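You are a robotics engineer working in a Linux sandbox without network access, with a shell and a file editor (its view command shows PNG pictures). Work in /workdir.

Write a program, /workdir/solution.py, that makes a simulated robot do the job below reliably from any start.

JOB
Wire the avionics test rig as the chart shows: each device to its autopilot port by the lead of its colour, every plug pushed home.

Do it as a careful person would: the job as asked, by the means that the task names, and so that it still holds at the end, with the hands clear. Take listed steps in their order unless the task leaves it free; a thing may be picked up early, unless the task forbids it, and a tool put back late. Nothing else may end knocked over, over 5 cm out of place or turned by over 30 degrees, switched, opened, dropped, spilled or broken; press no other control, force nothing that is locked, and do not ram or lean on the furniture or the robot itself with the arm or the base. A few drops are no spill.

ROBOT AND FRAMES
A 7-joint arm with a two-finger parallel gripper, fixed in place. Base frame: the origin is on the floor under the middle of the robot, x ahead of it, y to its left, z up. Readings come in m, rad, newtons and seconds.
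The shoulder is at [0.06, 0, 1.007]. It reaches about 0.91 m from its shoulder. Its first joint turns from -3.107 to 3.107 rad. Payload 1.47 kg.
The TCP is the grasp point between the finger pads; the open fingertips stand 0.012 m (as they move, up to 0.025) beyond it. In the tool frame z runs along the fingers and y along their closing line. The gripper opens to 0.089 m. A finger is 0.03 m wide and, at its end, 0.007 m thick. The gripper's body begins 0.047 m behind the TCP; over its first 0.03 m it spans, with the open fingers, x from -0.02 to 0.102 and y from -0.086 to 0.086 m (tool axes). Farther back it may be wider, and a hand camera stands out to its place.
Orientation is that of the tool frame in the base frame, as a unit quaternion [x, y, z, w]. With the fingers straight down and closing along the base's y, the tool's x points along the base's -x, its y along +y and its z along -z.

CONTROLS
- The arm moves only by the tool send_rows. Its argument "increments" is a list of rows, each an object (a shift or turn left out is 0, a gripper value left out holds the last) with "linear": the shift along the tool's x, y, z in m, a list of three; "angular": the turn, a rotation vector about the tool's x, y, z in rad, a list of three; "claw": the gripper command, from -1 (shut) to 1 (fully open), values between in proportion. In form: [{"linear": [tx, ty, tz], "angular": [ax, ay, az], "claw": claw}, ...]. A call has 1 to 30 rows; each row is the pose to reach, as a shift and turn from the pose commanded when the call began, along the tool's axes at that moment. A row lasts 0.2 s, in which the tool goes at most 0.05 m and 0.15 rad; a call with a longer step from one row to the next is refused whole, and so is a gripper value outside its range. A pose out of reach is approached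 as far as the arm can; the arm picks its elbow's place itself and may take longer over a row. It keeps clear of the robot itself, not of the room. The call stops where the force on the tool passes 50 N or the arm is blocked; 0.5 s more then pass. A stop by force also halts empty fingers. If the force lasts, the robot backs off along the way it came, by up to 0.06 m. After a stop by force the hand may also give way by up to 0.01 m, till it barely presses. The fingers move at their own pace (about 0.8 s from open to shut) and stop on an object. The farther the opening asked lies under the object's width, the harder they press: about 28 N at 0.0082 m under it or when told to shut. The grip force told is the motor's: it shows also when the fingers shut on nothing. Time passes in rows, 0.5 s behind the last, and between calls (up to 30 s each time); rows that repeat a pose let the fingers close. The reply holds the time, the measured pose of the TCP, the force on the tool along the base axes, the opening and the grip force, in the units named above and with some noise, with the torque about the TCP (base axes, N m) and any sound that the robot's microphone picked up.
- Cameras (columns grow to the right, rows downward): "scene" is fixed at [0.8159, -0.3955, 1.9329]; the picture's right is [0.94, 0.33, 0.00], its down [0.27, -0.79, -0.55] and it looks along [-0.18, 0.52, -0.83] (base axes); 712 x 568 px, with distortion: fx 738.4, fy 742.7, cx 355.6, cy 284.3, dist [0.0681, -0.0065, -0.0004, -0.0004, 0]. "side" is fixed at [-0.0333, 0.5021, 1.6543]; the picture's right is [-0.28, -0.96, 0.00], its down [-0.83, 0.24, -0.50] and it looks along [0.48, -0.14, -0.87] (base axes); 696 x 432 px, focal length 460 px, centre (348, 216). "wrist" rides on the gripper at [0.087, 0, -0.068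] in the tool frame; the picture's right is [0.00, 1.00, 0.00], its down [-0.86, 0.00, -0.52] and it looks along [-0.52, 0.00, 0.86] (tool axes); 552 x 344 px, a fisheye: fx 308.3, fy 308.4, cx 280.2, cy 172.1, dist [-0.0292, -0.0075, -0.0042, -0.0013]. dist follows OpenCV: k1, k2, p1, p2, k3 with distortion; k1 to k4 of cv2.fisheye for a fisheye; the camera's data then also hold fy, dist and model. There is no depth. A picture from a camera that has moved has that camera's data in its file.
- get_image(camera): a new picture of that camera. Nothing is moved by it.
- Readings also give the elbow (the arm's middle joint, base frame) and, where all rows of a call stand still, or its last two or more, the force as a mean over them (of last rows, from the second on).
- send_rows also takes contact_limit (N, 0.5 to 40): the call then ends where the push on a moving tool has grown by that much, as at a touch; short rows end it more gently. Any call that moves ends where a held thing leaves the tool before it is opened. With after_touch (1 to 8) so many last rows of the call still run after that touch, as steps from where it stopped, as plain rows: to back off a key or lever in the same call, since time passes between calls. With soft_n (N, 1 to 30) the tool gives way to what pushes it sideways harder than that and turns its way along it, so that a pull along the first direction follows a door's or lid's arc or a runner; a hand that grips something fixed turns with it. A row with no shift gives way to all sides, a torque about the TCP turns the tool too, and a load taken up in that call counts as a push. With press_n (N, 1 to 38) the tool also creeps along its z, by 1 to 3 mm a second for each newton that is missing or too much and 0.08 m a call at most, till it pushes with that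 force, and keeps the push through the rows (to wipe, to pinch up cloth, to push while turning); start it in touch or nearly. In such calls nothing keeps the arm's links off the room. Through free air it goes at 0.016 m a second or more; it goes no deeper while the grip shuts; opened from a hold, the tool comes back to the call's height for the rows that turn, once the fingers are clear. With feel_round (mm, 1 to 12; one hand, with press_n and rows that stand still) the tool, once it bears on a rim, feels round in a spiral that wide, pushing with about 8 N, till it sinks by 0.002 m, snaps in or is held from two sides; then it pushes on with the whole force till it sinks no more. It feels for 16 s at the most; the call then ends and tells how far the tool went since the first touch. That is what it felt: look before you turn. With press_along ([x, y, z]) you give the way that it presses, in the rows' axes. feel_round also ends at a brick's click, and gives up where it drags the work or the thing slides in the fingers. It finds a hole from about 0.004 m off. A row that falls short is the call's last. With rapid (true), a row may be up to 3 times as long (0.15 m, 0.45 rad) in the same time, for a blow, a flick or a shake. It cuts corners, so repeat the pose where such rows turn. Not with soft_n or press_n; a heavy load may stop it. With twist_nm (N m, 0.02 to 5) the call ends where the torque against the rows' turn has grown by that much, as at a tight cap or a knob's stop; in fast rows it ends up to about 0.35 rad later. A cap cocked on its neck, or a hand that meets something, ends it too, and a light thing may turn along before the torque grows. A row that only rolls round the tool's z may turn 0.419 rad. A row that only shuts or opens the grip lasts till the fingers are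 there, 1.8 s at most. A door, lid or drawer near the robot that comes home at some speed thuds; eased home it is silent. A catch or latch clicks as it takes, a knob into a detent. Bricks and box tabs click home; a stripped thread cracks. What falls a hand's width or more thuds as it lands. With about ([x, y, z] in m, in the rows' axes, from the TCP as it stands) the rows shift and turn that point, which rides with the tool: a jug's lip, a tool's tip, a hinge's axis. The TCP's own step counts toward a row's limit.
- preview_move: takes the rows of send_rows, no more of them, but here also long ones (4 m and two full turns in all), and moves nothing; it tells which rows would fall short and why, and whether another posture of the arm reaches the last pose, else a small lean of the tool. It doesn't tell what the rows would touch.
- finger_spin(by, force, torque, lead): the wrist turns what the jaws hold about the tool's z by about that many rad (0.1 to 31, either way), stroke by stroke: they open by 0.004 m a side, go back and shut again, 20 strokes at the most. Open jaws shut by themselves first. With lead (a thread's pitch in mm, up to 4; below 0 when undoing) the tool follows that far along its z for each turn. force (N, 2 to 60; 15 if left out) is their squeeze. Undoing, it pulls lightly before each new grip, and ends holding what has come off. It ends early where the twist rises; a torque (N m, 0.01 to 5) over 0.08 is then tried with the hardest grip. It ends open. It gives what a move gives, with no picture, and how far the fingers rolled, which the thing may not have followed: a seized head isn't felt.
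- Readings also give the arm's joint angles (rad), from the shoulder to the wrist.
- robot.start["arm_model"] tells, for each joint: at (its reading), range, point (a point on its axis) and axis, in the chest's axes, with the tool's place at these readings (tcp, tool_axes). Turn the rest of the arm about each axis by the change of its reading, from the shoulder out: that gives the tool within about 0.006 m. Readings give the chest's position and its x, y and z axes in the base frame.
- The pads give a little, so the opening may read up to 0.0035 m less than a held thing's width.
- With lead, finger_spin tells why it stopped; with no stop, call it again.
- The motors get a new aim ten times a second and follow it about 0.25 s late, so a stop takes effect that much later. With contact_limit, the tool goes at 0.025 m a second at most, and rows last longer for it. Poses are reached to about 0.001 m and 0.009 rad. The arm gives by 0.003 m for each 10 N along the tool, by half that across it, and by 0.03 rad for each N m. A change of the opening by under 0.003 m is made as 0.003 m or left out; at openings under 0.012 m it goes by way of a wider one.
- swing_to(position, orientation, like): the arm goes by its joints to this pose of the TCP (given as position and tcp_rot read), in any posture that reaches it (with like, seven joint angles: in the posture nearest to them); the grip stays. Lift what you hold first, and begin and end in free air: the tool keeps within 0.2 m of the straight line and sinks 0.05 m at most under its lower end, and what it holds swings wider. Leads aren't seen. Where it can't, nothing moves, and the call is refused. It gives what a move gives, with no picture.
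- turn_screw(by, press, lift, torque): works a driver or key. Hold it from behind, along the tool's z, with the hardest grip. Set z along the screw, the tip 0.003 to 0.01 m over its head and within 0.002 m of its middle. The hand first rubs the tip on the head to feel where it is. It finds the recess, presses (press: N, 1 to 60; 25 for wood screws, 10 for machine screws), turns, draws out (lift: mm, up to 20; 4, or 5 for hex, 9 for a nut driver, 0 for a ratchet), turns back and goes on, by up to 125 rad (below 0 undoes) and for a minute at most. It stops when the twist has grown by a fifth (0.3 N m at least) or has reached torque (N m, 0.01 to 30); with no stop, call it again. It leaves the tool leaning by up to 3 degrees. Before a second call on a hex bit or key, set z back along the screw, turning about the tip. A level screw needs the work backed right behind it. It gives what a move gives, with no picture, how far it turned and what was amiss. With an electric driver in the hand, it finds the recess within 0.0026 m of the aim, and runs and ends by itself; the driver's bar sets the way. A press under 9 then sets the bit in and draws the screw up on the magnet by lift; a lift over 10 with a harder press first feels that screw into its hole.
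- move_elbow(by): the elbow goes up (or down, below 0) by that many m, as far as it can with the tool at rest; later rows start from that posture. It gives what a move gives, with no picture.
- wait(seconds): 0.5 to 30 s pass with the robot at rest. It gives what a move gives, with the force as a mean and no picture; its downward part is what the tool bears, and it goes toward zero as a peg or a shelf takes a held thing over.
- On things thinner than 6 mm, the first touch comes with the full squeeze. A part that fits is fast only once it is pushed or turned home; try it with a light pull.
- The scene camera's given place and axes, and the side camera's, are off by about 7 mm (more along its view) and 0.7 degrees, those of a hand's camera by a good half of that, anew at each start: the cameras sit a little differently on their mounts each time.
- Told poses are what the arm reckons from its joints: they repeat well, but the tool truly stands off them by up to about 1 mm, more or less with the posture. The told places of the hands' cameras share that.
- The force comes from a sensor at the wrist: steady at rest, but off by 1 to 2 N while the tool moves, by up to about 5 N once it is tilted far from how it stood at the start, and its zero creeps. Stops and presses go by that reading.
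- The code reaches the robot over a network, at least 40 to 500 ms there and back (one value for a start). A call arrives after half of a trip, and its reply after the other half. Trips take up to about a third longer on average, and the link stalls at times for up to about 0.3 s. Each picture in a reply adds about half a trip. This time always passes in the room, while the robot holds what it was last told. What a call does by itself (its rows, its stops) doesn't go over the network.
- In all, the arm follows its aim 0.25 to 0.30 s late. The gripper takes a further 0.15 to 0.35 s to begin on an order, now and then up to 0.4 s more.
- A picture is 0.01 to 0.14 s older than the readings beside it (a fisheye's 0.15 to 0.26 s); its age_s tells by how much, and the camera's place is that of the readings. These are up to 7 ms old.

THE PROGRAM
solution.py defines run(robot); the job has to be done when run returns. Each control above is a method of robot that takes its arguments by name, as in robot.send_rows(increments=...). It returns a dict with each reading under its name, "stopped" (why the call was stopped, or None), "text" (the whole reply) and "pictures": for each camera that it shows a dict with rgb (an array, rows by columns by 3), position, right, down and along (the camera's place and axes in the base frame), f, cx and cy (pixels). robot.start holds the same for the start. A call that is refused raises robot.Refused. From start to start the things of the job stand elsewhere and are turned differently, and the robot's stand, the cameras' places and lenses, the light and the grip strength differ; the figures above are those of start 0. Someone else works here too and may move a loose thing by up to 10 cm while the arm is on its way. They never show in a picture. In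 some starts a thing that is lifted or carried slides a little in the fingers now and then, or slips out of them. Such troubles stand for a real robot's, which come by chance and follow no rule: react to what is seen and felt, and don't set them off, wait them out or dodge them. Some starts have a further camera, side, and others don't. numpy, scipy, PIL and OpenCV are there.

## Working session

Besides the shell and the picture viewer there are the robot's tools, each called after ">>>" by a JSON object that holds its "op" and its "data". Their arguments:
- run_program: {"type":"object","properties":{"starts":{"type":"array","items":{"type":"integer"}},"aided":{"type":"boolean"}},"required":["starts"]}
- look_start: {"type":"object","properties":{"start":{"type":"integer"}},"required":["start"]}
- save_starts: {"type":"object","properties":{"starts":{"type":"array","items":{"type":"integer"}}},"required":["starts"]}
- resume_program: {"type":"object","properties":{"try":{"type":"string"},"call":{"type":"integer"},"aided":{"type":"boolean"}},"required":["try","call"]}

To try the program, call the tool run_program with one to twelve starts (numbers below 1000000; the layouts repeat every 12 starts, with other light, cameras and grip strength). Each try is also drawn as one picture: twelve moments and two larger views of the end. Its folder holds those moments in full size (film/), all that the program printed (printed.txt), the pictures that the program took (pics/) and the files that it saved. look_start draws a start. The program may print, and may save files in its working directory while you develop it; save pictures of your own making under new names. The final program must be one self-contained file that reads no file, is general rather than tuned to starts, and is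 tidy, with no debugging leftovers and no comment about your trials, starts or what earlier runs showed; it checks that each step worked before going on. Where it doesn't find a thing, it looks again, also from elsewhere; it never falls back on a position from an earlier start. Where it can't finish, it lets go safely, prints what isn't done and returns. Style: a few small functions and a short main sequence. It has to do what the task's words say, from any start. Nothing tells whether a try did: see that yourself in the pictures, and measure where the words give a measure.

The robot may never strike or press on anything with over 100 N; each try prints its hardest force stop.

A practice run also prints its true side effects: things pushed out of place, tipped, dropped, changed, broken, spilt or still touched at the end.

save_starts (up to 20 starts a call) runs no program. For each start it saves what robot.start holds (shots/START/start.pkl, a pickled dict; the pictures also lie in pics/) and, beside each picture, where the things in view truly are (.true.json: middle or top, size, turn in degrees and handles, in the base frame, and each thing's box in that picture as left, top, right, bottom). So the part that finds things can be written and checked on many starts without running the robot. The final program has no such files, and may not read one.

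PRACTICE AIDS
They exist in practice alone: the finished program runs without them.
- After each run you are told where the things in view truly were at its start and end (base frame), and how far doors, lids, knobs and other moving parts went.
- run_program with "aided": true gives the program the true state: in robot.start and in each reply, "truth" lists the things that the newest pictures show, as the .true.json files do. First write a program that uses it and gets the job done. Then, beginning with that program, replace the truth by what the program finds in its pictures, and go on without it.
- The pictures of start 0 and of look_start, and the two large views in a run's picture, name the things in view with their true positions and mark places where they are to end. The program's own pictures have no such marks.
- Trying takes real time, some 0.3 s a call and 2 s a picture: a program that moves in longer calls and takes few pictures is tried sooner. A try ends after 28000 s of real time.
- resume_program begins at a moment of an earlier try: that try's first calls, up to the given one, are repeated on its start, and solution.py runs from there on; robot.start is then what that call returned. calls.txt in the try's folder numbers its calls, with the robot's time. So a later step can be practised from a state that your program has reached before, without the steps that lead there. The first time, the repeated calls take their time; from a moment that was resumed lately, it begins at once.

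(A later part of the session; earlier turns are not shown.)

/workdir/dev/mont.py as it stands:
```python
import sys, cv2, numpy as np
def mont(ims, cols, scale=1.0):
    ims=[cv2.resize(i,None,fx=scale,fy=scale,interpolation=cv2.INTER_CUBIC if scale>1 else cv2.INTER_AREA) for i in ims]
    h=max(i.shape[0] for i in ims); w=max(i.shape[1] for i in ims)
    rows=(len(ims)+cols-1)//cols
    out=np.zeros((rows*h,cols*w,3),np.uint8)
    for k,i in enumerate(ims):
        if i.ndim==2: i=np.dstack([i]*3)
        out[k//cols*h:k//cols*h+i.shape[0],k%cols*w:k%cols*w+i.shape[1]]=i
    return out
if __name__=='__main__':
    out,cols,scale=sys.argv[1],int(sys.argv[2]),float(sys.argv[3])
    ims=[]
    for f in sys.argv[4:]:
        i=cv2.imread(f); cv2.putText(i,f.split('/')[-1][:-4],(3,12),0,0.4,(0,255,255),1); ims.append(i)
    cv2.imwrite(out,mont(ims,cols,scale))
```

View /workdir/tmp/a.png

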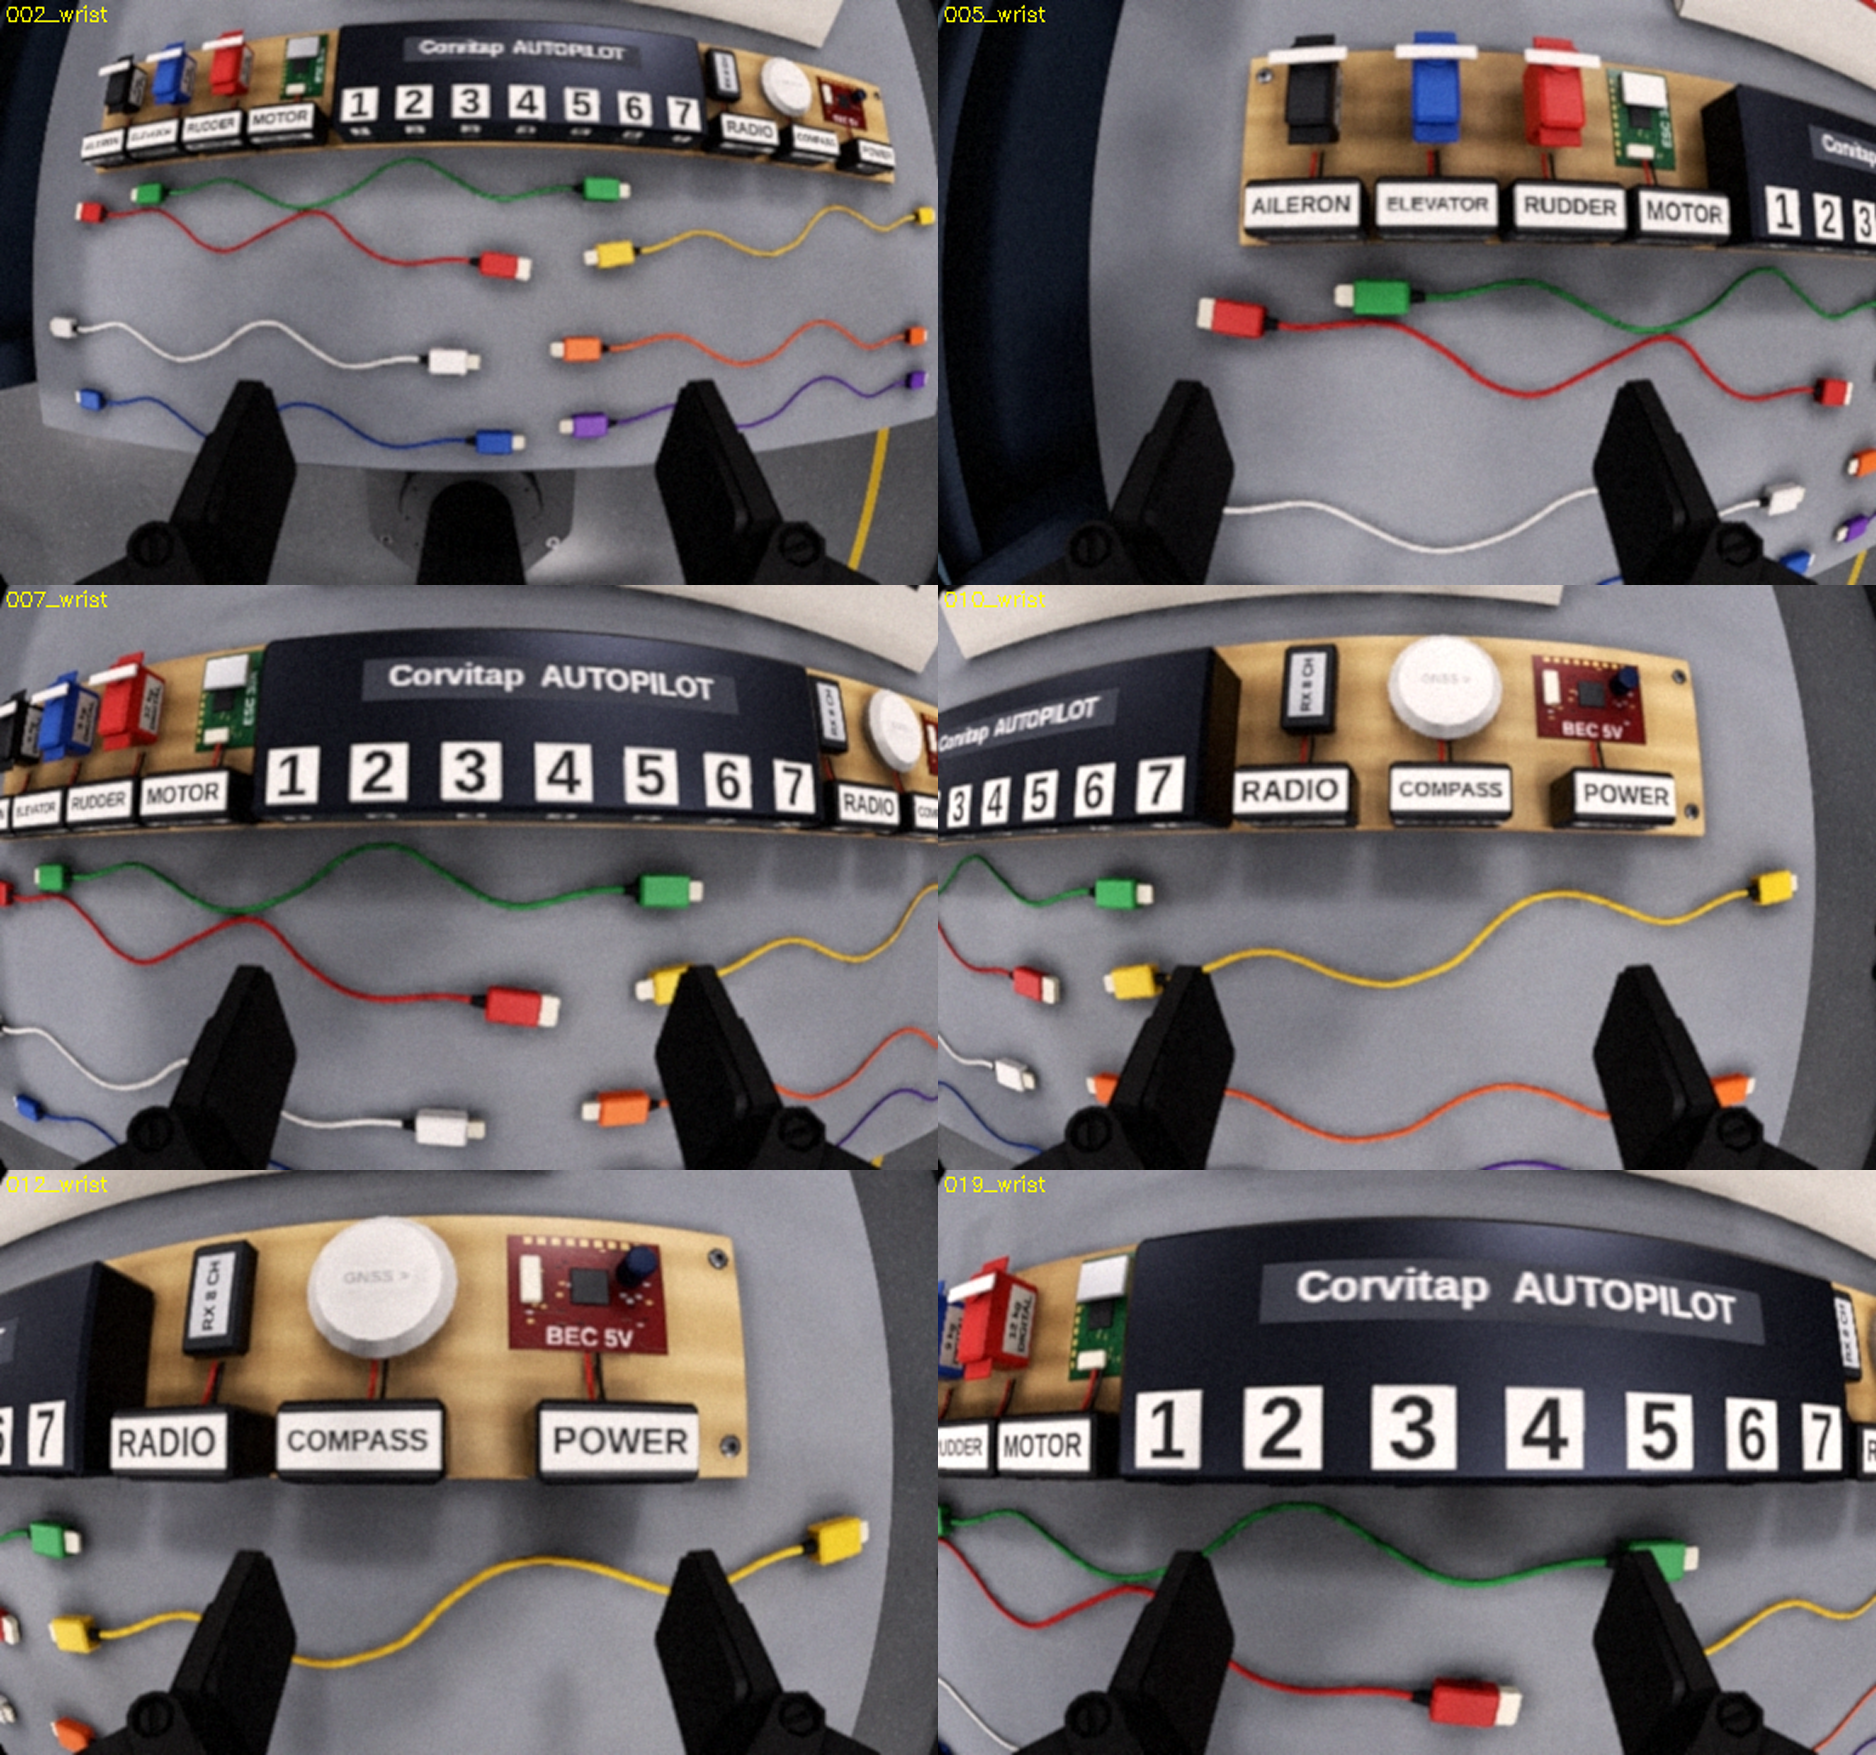

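View /workdir/tmp/b.png

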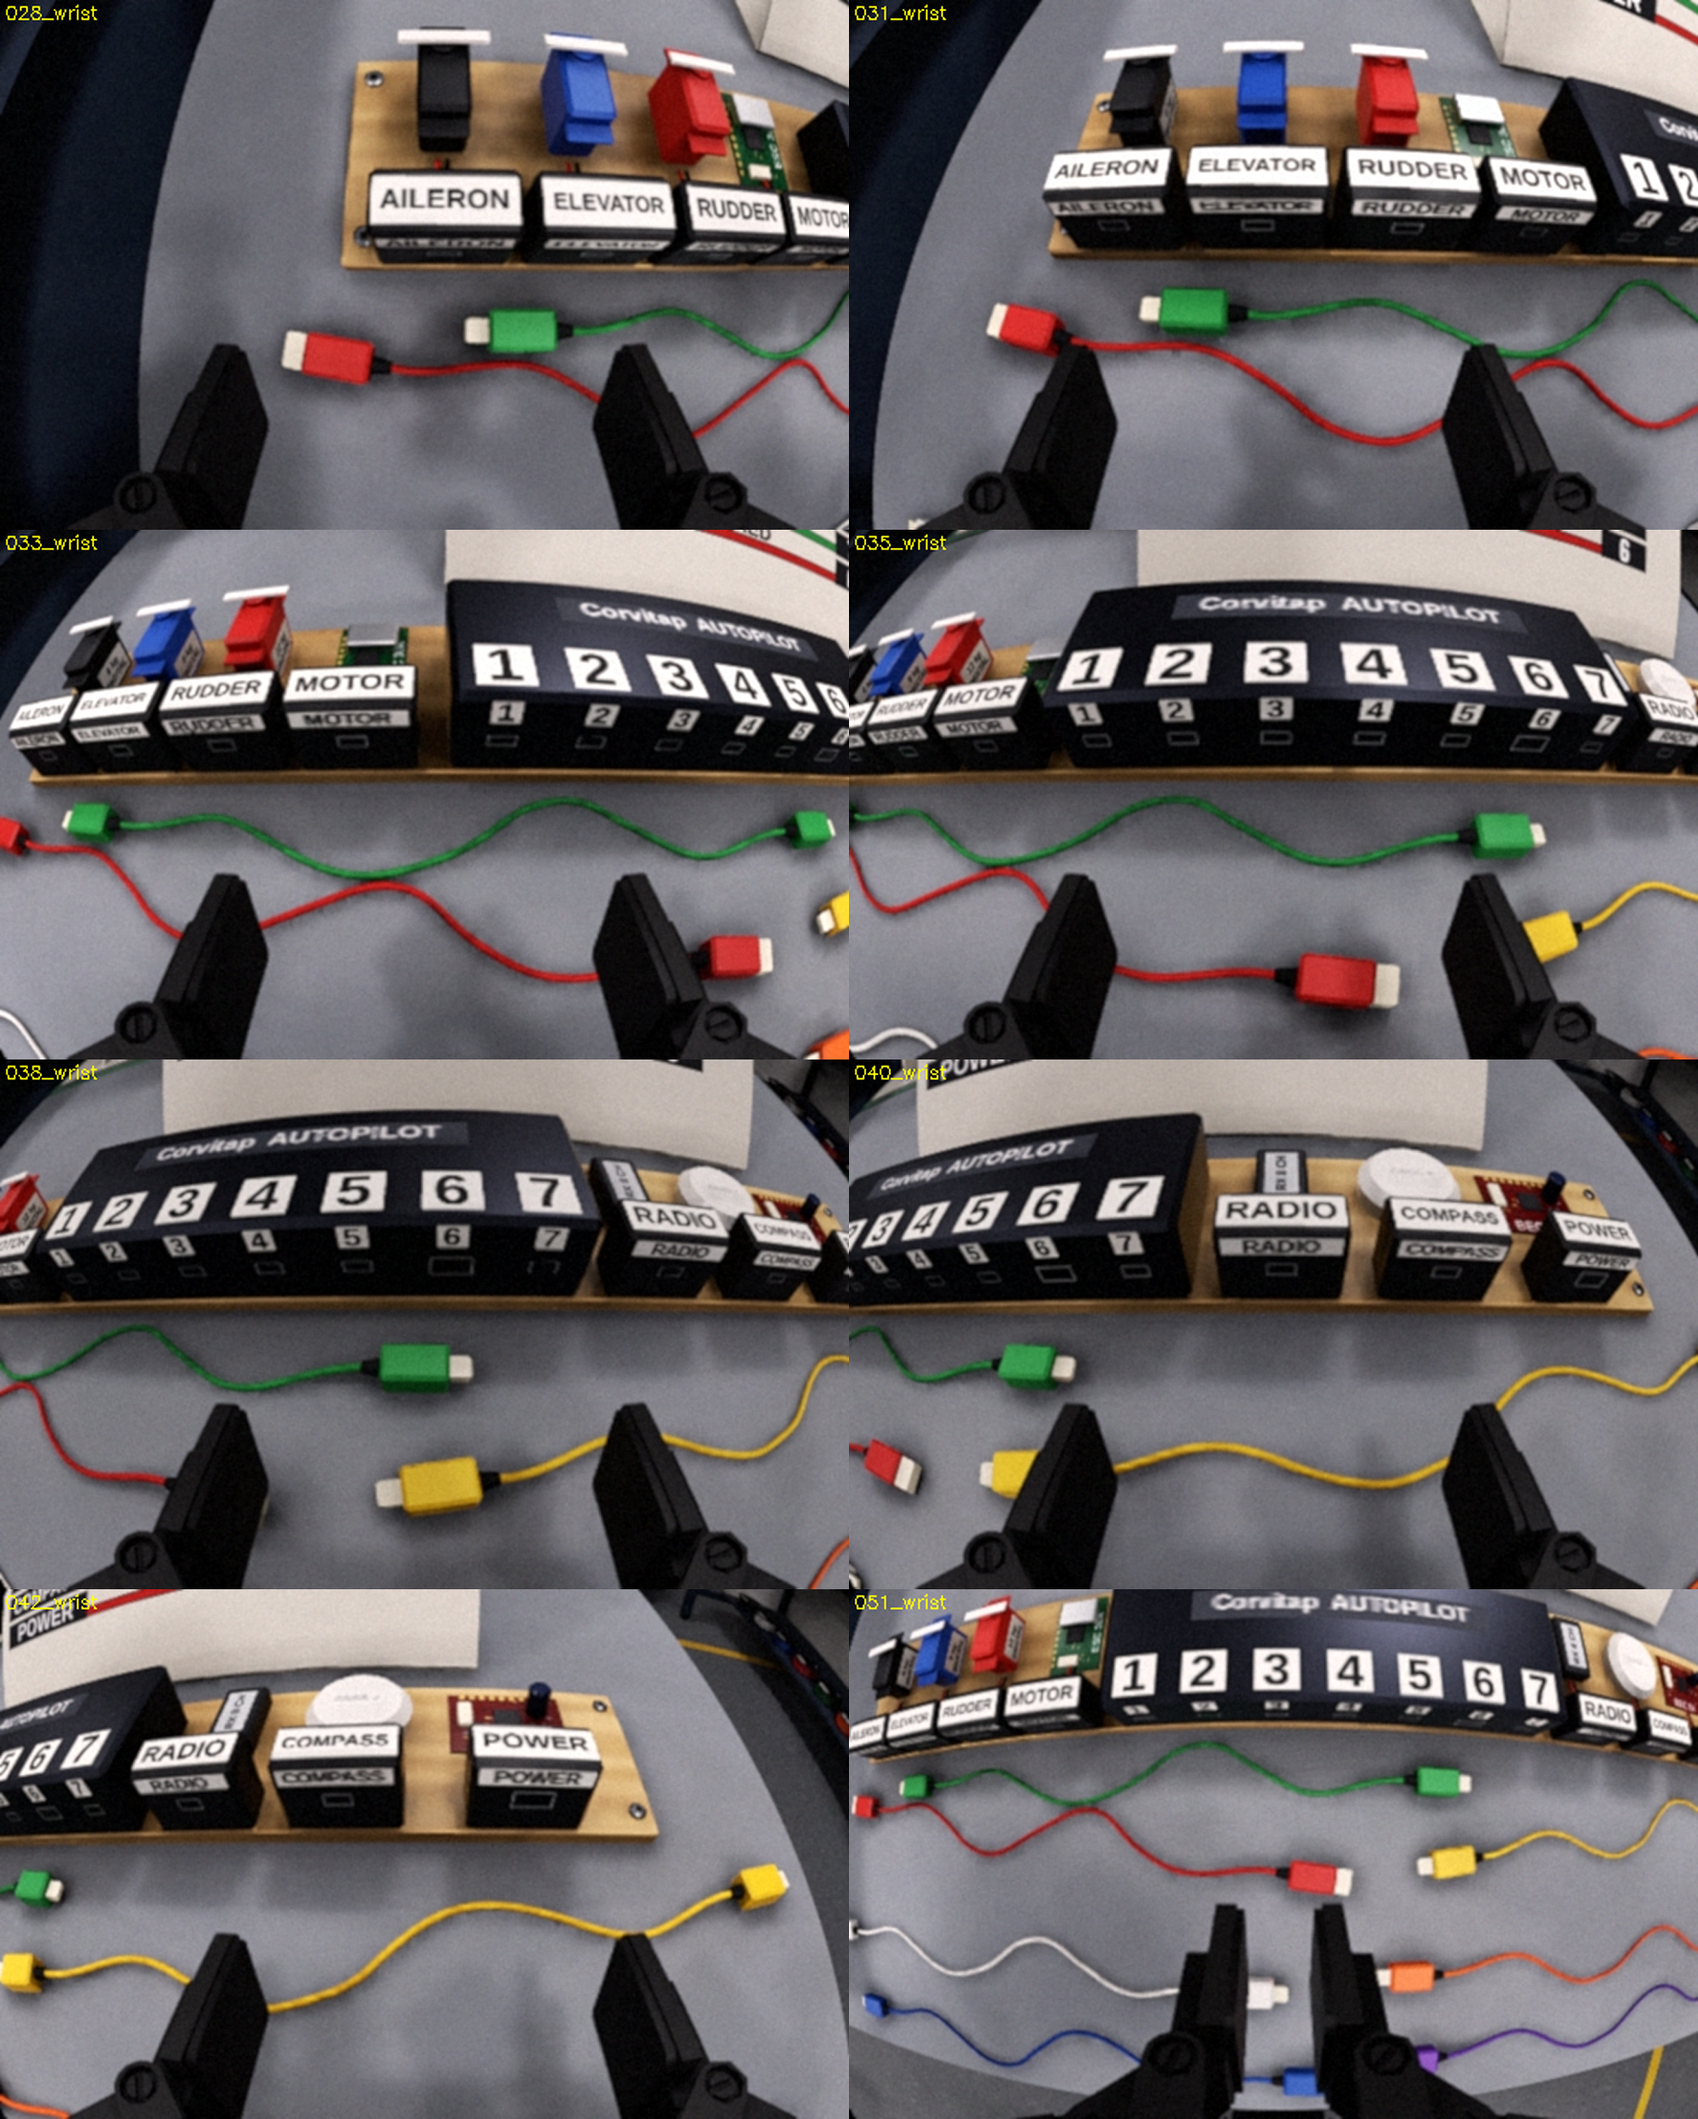

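```bash
cd /workdir; cat > dev/vis0.py <<'EOF'
import numpy as np, cv2, pickle
from scipy.spatial.transform import Rotation as Rot
from scipy.optimize import least_squares
class Cam:
    def __init__(s, pic, fix=np.zeros(6)):
        s.pic=pic; s.rgb=pic['rgb']
        R=np.column_stack([pic['right'],pic['down'],pic['along']])
        R=Rot.from_matrix(R).as_matrix()
        s.p=np.array(pic['position'])+R@fix[:3]; s.R=R@Rot.from_rotvec(fix[3:6]).as_matrix()
        s.f=np.array([pic['f'],pic.get('fy',pic['f'])]); s.c=np.array([pic['cx'],pic['cy']])
        s.k=np.array(pic.get('dist',[0]*5),float); s.fish=pic.get('model')=='fisheye'
    def project(s,P):
        q=(np.asarray(P,float)-s.p)@s.R
        if s.fish:
            r=np.hypot(q[...,0],q[...,1])+1e-12; t=np.arctan2(r,q[...,2]); t2=t*t
            td=t*(1+t2*(s.k[0]+t2*(s.k[1]+t2*(s.k[2]+t2*s.k[3]))))
            td=np.where(t>1.4,10,td)
            return q[...,:2]*(td/r)[...,None]*s.f+s.c
        x=q[...,0]/q[...,2]; y=q[...,1]/q[...,2]; r2=x*x+y*y; k=s.k
        g=1+r2*(k[0]+r2*(k[1]+r2*k[4]))
        return np.stack([x*g+2*k[2]*x*y+k[3]*(r2+2*x*x), y*g+k[2]*(r2+2*y*y)+2*k[3]*x*y],-1)*s.f+s.c
    def ray(s,uv):
        d=(np.asarray(uv,float)-s.c)/s.f; td=np.linalg.norm(d,axis=-1)+1e-12; t=td.copy()
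        for _ in range(20):
            t2=t*t; t=td/(1+t2*(s.k[0]+t2*(s.k[1]+t2*(s.k[2]+t2*s.k[3]))))
        return np.concatenate([d*(np.sin(t)/td)[...,None],np.cos(t)[...,None]],-1)@s.R.T
    def plane(s,o,ex,ey,w,h):
        g=np.asarray(o)+np.arange(w)[None,:,None]*np.asarray(ex)+np.arange(h)[:,None,None]*np.asarray(ey)
        uv=s.project(g).astype(np.float32)
        return cv2.remap(s.rgb,uv[...,0],uv[...,1],cv2.INTER_CUBIC)
def looks(path):
    log=pickle.load(open(path,'rb'))
    return [r['pictures']['wrist'] for t,r in log if 'wrist' in r.get('pictures',{})]
EOF
cat > dev/t1.py <<'EOF'
import sys; sys.path.insert(0,'dev')
from vis0 import *
from mont import mont
L=looks('runs/003_start3/log.pkl')
ims=[]
for i in (1,2,3,4,5,8,11,14,15,16,17):
    c=Cam(L[i]); ims.append(c.plane([0.64,0.36,0.78],[0,-0.0005,0],[-0.0005,0,0],1500,170)[:,:,::-1])
cv2.imwrite('tmp/a.png',mont(ims,1))
EOF
python3 dev/t1.py
```

```text
(no output)
```

View /workdir/tmp/a.png

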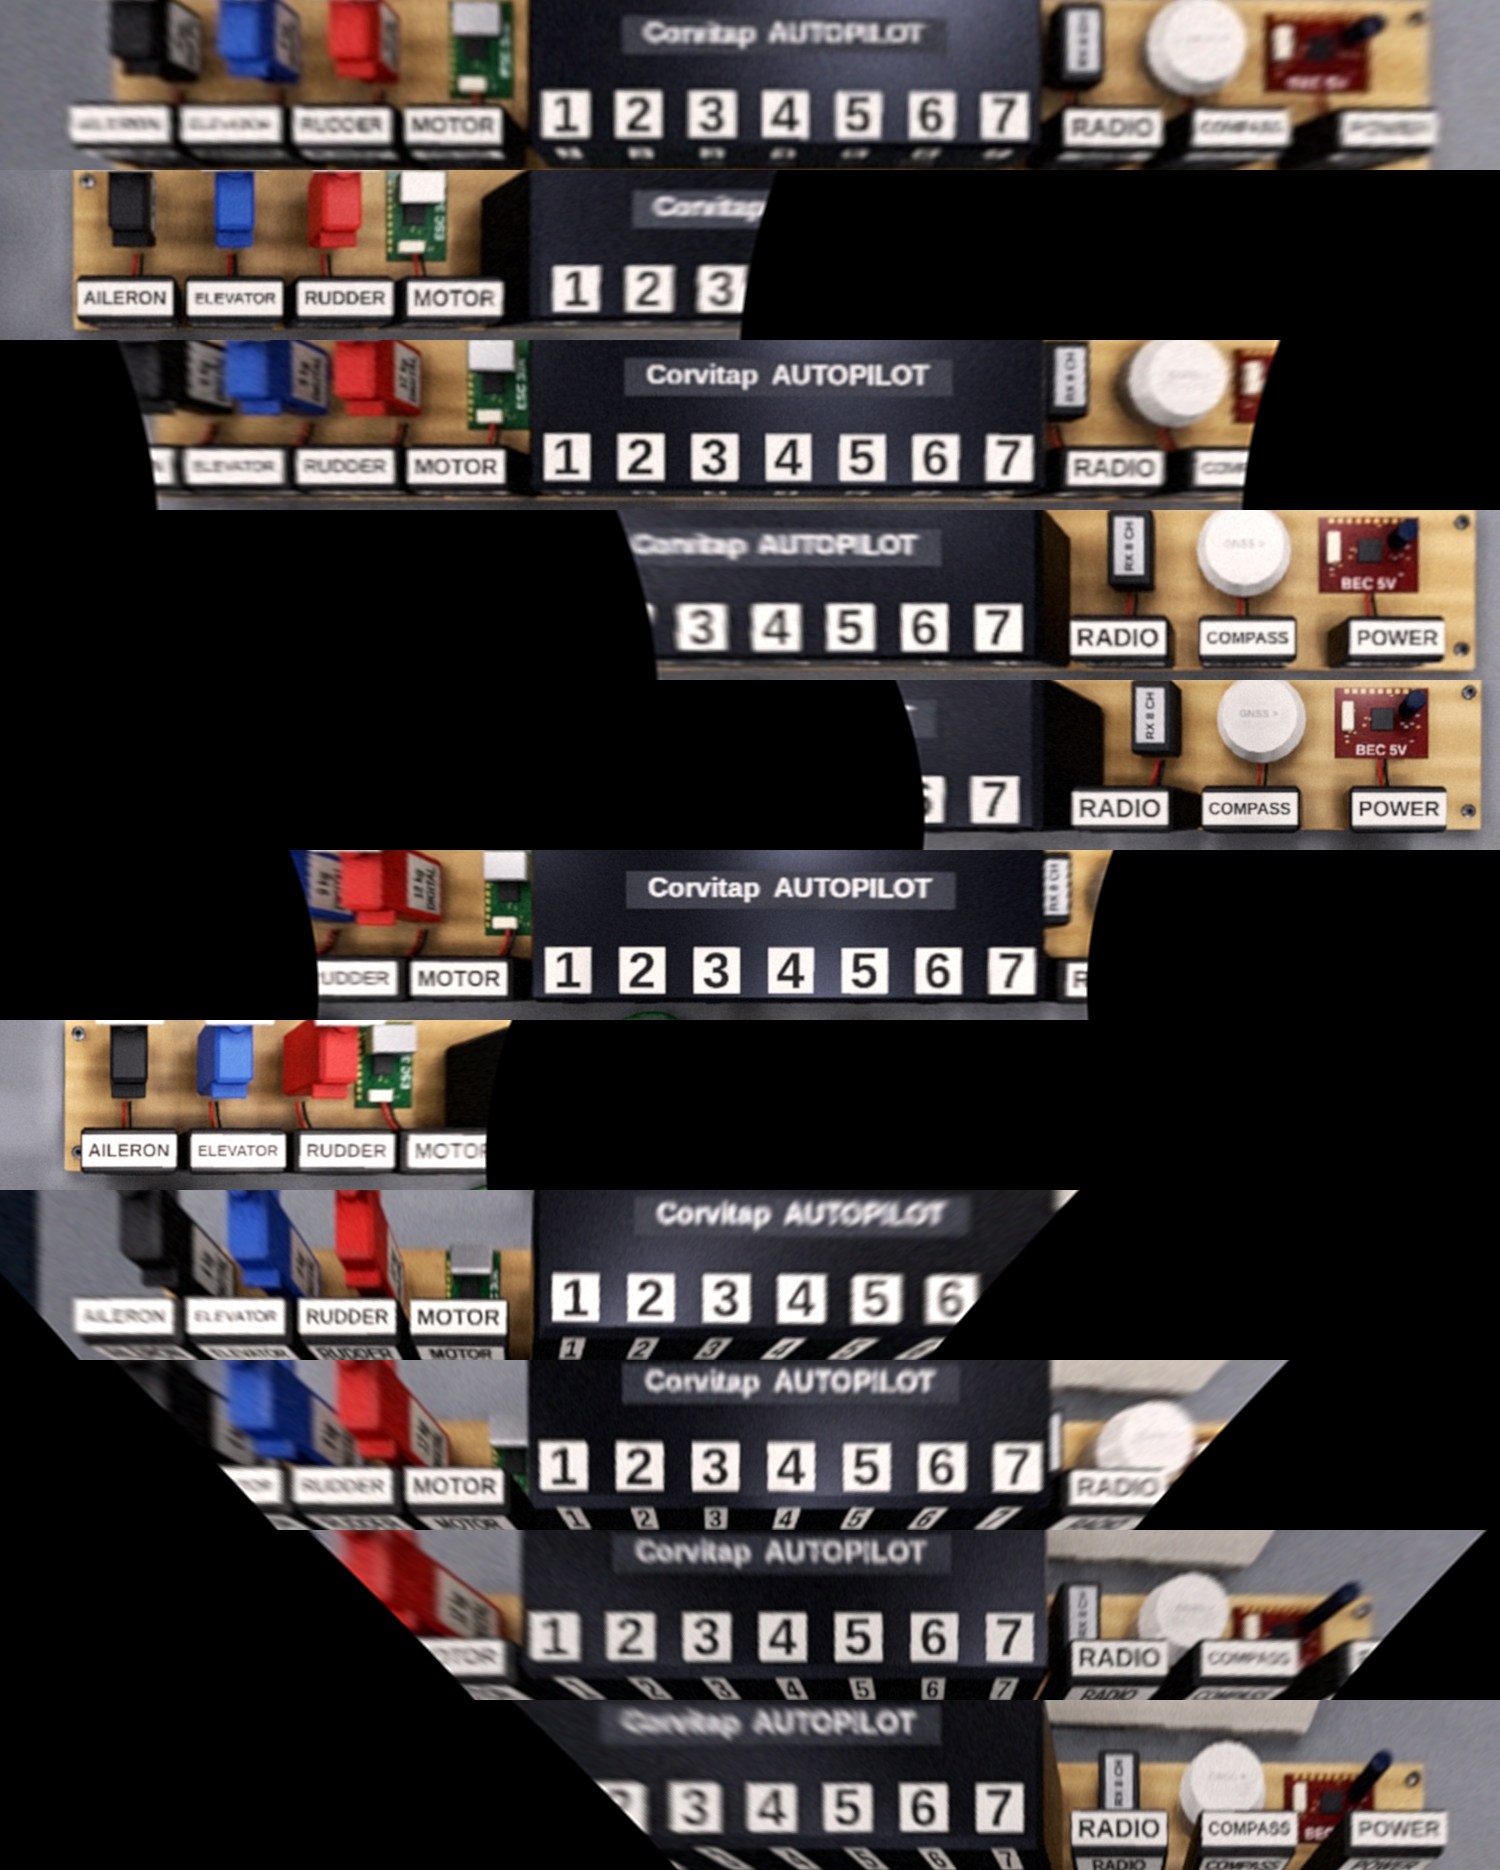

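```bash
cd /workdir; cat > dev/t2.py <<'EOF'
import sys; sys.path.insert(0,'dev')
from vis0 import *
from mont import mont
from scipy.ndimage import gaussian_filter1d
np.set_printoptions(precision=4,suppress=True,linewidth=150)
L=looks('runs/003_start3/log.pkl')[1:19]
px=[128,236,345,457,568,642,716,790,864,938,1012,1120,1250,1398]
P=np.array([[0.64-0.0005*(121 if 4<=i<=10 else 129),0.36-0.0005*p,0.78] for i,p in enumerate(px)])
size=[(0.023,0.023) if 4<=i<=10 else (0.046,0.016) for i in range(14)]
def meas(c,p,sz,yaw=0,m=0.004):
    s=0.0002; w=int((sz[0]+2*m+0.002)/s)//2*2+1; h=int((sz[1]+2*m+0.002)/s)//2*2+1
    ex=np.array([np.sin(yaw),-np.cos(yaw),0])*s; ey=-np.array([np.cos(yaw),np.sin(yaw),0])*s
    o=p-ex*(w//2)-ey*(h//2)
    uv=c.project([o,o+ex*w,o+ey*h,o+ex*w+ey*h])
    if (uv<2).any() or (uv>[549,341]).any(): return None
    if np.linalg.norm(uv[0]-uv[1])/(w*s*1000)<0.9: return None
    g=c.plane(o,ex,ey,w,h).min(2).astype(float)
    out=[]
    for ax,n,half,other in ((0,w,sz[0]/2/s,sz[1]/2/s),(1,h,sz[1]/2/s,sz[0]/2/s)):
        G=g if ax==0 else g.T
        mid=G.shape[0]//2; k=int(other*0.8)
        pr=np.percentile(G[mid-k:mid+k+1],80,axis=0); d=gaussian_filter1d(pr,2,order=1)
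        e=[]
        for sg in (1,-1):
            c0=int(n//2-sg*half); r=int(m/s); seg=sg*d[c0-r:c0+r+1]; j=seg.argmax()
            if j==0 or j==len(seg)-1: return None
            e.append(c0-r+j+0.5*(seg[j-1]-seg[j+1])/(seg[j-1]-2*seg[j]+seg[j+1]))
        out.append(e)
    out=np.array(out)
    return c.project(o+ex*out[0].mean()+ey*out[1].mean()), (out[:,1]-out[:,0])*s
fix=np.zeros(6)
for it in range(4):
    obs=[]
    for j,pic in enumerate(L):
        c=Cam(pic,fix)
        for i in range(14):
            r=meas(c,P[i],size[i],m=0.004 if it<2 else 0.002)
            if r is not None: obs.append((j,i,r[0],r[1]))
    def res(x):
        cs=[Cam(p,x[:6]) for p in L]; Q=x[6:].reshape(-1,3)
        return np.concatenate([np.concatenate([cs[j].project(Q[i])-uv for j,i,uv,_ in obs]), x[:3]/0.004,x[3:6]/0.007])
    r=least_squares(res,np.r_[fix,P.ravel()],loss='soft_l1',x_scale=0.001); fix=r.x[:6]; P=r.x[6:].reshape(-1,3)
    print(len(obs),fix,np.sqrt(np.mean(r.fun**2)),np.median(abs(r.fun)))
for i in range(14): print(i,P[i],P[i]-P[7],np.median([o[3] for o in obs if o[1]==i],0))
e=r.fun[:-6].reshape(-1,2)
for j in range(len(L)):
    k=[n for n,o in enumerate(obs) if o[0]==j]; print(j,len(k),e[k].mean(0),e[k].std(0))
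ims=[]
for j in (12,13,14,15,16,17):
    c=Cam(L[j],fix)
    im=c.plane([P[7,0]-0.0145,0.34,0.79],[0,-0.0004,0],[0,0,-0.0004],1800,175)[:,:,::-1]
    ims.append((255*(im/255.)**0.55).astype(np.uint8))
cv2.imwrite('tmp/a.png',mont(ims,1))
pickle.dump((fix,P),open('tmp/s3.pkl','wb'))
EOF
python3 dev/t2.py
```

```text
70 [-0.0002 -0.0006  0.0001 -0.0123  0.0041 -0.0032] 0.901434567441942 0.24373737692807396
94 [ 0.0003  0.0001 -0.0004 -0.0103  0.0057 -0.0021] 0.6450428249227015 0.3147051597908046
94 [ 0.0002  0.0002 -0.0005 -0.0097  0.0057 -0.0019] 0.4549283621082882 0.303774215505598
95 [ 0.0003  0.0002 -0.0005 -0.0096  0.0057 -0.0018] 0.4585228353173309 0.28860938914039025
0 [0.5735 0.2943 0.78  ] [-0.0047  0.3295 -0.0048] [0.0473 0.0166]
1 [0.5738 0.2396 0.78  ] [-0.0045  0.2748 -0.0048] [0.0479 0.0167]
2 [0.5737 0.1847 0.7801] [-0.0046  0.2199 -0.0047] [0.0479 0.0166]
3 [0.574  0.1297 0.7799] [-0.0043  0.165  -0.0049] [0.0479 0.0167]
4 [0.578  0.0728 0.7851] [-0.0002  0.1081  0.0004] [0.0227 0.0228]
5 [0.5782 0.0368 0.7849] [-0.0001  0.0721  0.0001] [0.0229 0.0227]
6 [0.5782 0.0008 0.7848] [-0.0001  0.036   0.0001] [0.0229 0.023 ]
7 [ 0.5783 -0.0352  0.7848] [0. 0. 0.] [0.0228 0.0229]
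8 [ 0.5784 -0.0714  0.7843] [ 0.0001 -0.0362 -0.0005] [0.023  0.0228]
9 [ 0.5783 -0.1075  0.7844] [ 0.     -0.0723 -0.0004] [0.0229 0.0229]
10 [ 0.5782 -0.1436  0.7844] [-0.     -0.1084 -0.0003] [0.0232 0.023 ]
11 [ 0.5741 -0.2007  0.7796] [-0.0042 -0.1655 -0.0052] [0.048  0.0167]
12 [ 0.5742 -0.2657  0.7793] [-0.0041 -0.2304 -0.0054] [0.0478 0.0166]
13 [ 0.5743 -0.3406  0.7797] [-0.004  -0.3054 -0.0051] [0.0476 0.0168]
0 3 [ 1.1415 -0.3308] [0.1832 0.1269]
1 0 [nan nan] [nan nan]
2 7 [0.6278 0.4403] [0.2438 0.0764]
3 5 [ 0.6921 -0.0085] [0.2146 0.3204]
4 4 [-0.1306  0.166 ] [0.0925 0.1331]
5 6 [-0.6483 -0.1177] [0.183 0.195]
6 7 [-0.0701  0.146 ] [0.2573 0.2088]
7 8 [-0.2196 -0.0393] [0.2046 0.2183]
8 7 [ 0.0269 -0.1685] [0.3404 0.4103]
9 5 [0.0304 0.2331] [0.1168 0.434 ]
10 3 [ 0.067  -0.4758] [0.0712 0.2014]
11 3 [-0.2148 -0.8859] [0.0728 0.1041]
12 5 [0.1354 0.1677] [0.2901 0.1606]
13 7 [-0.4944  0.1562] [0.1288 0.0843]
14 8 [0.4146 0.4227] [0.197 0.392]
15 7 [-0.6028 -0.1171] [0.358  0.3164]
16 6 [-0.2417 -0.321 ] [0.2425 0.134 ]
17 4 [ 0.4918 -0.2439] [0.2105 0.0348]/workdir/dev/t2.py:47: RuntimeWarning: Mean of empty slice.
  k=[n for n,o in enumerate(obs) if o[0]==j]; print(j,len(k),e[k].mean(0),e[k].std(0))
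numpy/_core/_methods.py:136: RuntimeWarning: invalid value encountered in divide
  ret = um.true_divide(
numpy/_core/_methods.py:222: RuntimeWarning: Degrees of freedom <= 0 for slice
  ret = _var(a, axis=axis, dtype=dtype, out=out, ddof=ddof,
numpy/_core/_methods.py:180: RuntimeWarning: invalid value encountered in divide
  arrmean = um.true_divide(arrmean, div, out=arrmean,
numpy/_core/_methods.py:211: RuntimeWarning: invalid value encountered in divide
  ret = um.true_divide(
```

View /workdir/tmp/a.png

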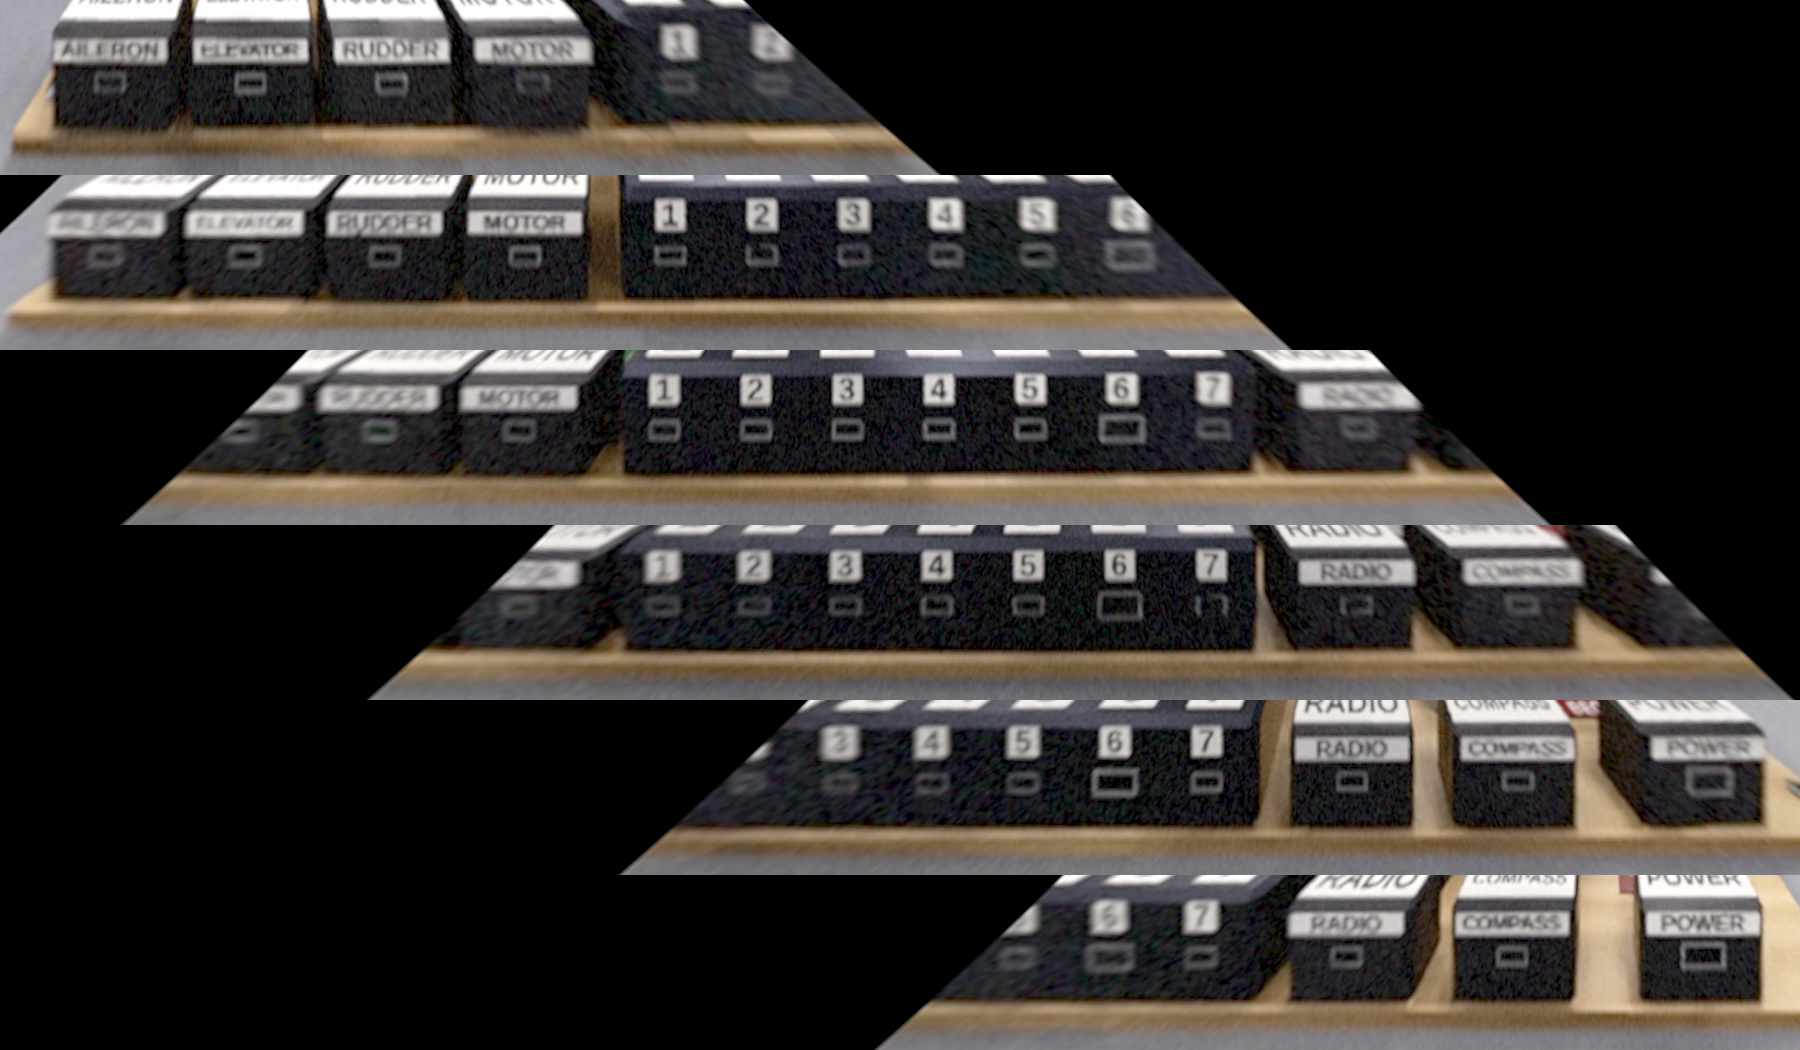

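```bash
cd /workdir; cat > dev/t3.py <<'EOF'
import sys; sys.path.insert(0,'dev')
from vis0 import *
from mont import mont
np.set_printoptions(precision=4,suppress=True,linewidth=150)
L=looks('runs/003_start3/log.pkl')[1:19]
fix,P=pickle.load(open('tmp/s3.pkl','rb'))
# plane sweep on the front face
for name,y0,y1,js in (('auto',0.085,-0.15,(13,14,15,16)),('left',0.32,0.1,(12,13,14)),('right',-0.175,-0.36,(15,16,17))):
  out=[]
  for x in np.arange(0.558,0.567,0.0005):
    ims=[]
    for j in js:
        c=Cam(L[j],fix); im=c.plane([x,y0,0.779],[0,-0.0003,0],[0,0,-0.0003],int((y0-y1)/0.0003),90).mean(2); ims.append(np.where(im>0,im,np.nan))
    out.append((round(x,4),round(np.nanmean([np.nanmean(abs(a-b)) for a,b in zip(ims,ims[1:])]),2)))
  print(name,out)
ims=[]
for j,y in ((13,0.13),(14,0.02),(15,-0.09),(16,-0.13),(17,-0.29)):
    c=Cam(L[j],fix)
    im=c.plane([0.5620,y+0.03,0.79],[0,-0.0001,0],[0,0,-0.0001],900,500)[:,:,::-1]
    im=(255*(im/255.)**0.55).astype(np.uint8)
    for z in range(0,500,100): cv2.line(im,(0,z),(900,z),(0,255,255),1)
    ims.append(im)
for j,(x,y) in ((15,(0.529,-0.093)),(14,(0.48,-0.04)),(15,(0.481,-0.102))):
    c=Cam(L[j],fix)
    im=c.plane([x+0.025,y+0.045,0.743],[0,-0.0001,0],[-0.0001,0,0],900,500)[:,:,::-1].copy()
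    for z in range(50,900,100): cv2.line(im,(z,0),(z,500),(0,255,255),1)
    for z in range(50,500,100): cv2.line(im,(0,z),(900,z),(0,255,255),1)
    ims.append(im)
cv2.imwrite('tmp/a.png',mont(ims,2))
EOF
python3 dev/t3.py
```

```text
auto [(np.float64(0.558), np.float64(11.35)), (np.float64(0.5585), np.float64(11.44)), (np.float64(0.559), np.float64(11.34)), (np.float64(0.5595), np.float64(11.01)), (np.float64(0.56), np.float64(10.42)), (np.float64(0.5605), np.float64(9.67)), (np.float64(0.561), np.float64(9.0)), (np.float64(0.5615), np.float64(8.94)), (np.float64(0.562), np.float64(9.46)), (np.float64(0.5625), np.float64(10.5)), (np.float64(0.563), np.float64(12.01)), (np.float64(0.5635), np.float64(13.93)), (np.float64(0.564), np.float64(16.05)), (np.float64(0.5645), np.float64(18.16)), (np.float64(0.565), np.float64(20.09)), (np.float64(0.5655), np.float64(21.79)), (np.float64(0.566), np.float64(23.19)), (np.float64(0.5665), np.float64(24.37))]
left [(np.float64(0.558), np.float64(16.87)), (np.float64(0.5585), np.float64(16.7)), (np.float64(0.559), np.float64(16.26)), (np.float64(0.5595), np.float64(15.57)), (np.float64(0.56), np.float64(14.54)), (np.float64(0.5605), np.float64(13.28)), (np.float64(0.561), np.float64(11.88)), (np.float64(0.5615), np.float64(11.01)), (np.float64(0.562), np.float64(11.63)), (np.float64(0.5625), np.float64(13.48)), (np.float64(0.563), np.float64(15.65)), (np.float64(0.5635), np.float64(17.75)), (np.float64(0.564), np.float64(19.63)), (np.float64(0.5645), np.float64(21.45)), (np.float64(0.565), np.float64(23.24)), (np.float64(0.5655), np.float64(24.98)), (np.float64(0.566), np.float64(26.5)), (np.float64(0.5665), np.float64(27.9))]
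right [(np.float64(0.558), np.float64(28.68)), (np.float64(0.5585), np.float64(28.45)), (np.float64(0.559), np.float64(28.04)), (np.float64(0.5595), np.float64(27.34)), (np.float64(0.56), np.float64(26.43)), (np.float64(0.5605), np.float64(25.42)), (np.float64(0.561), np.float64(24.67)), (np.float64(0.5615), np.float64(24.55)), (np.float64(0.562), np.float64(25.23)), (np.float64(0.5625), np.float64(26.34)), (np.float64(0.563), np.float64(27.41)), (np.float64(0.5635), np.float64(28.35)), (np.float64(0.564), np.float64(29.04)), (np.float64(0.5645), np.float64(29.59)), (np.float64(0.565), np.float64(30.12)), (np.float64(0.5655), np.float64(30.61)), (np.float64(0.566), np.float64(31.15)), (np.float64(0.5665), np.float64(31.74))]
```

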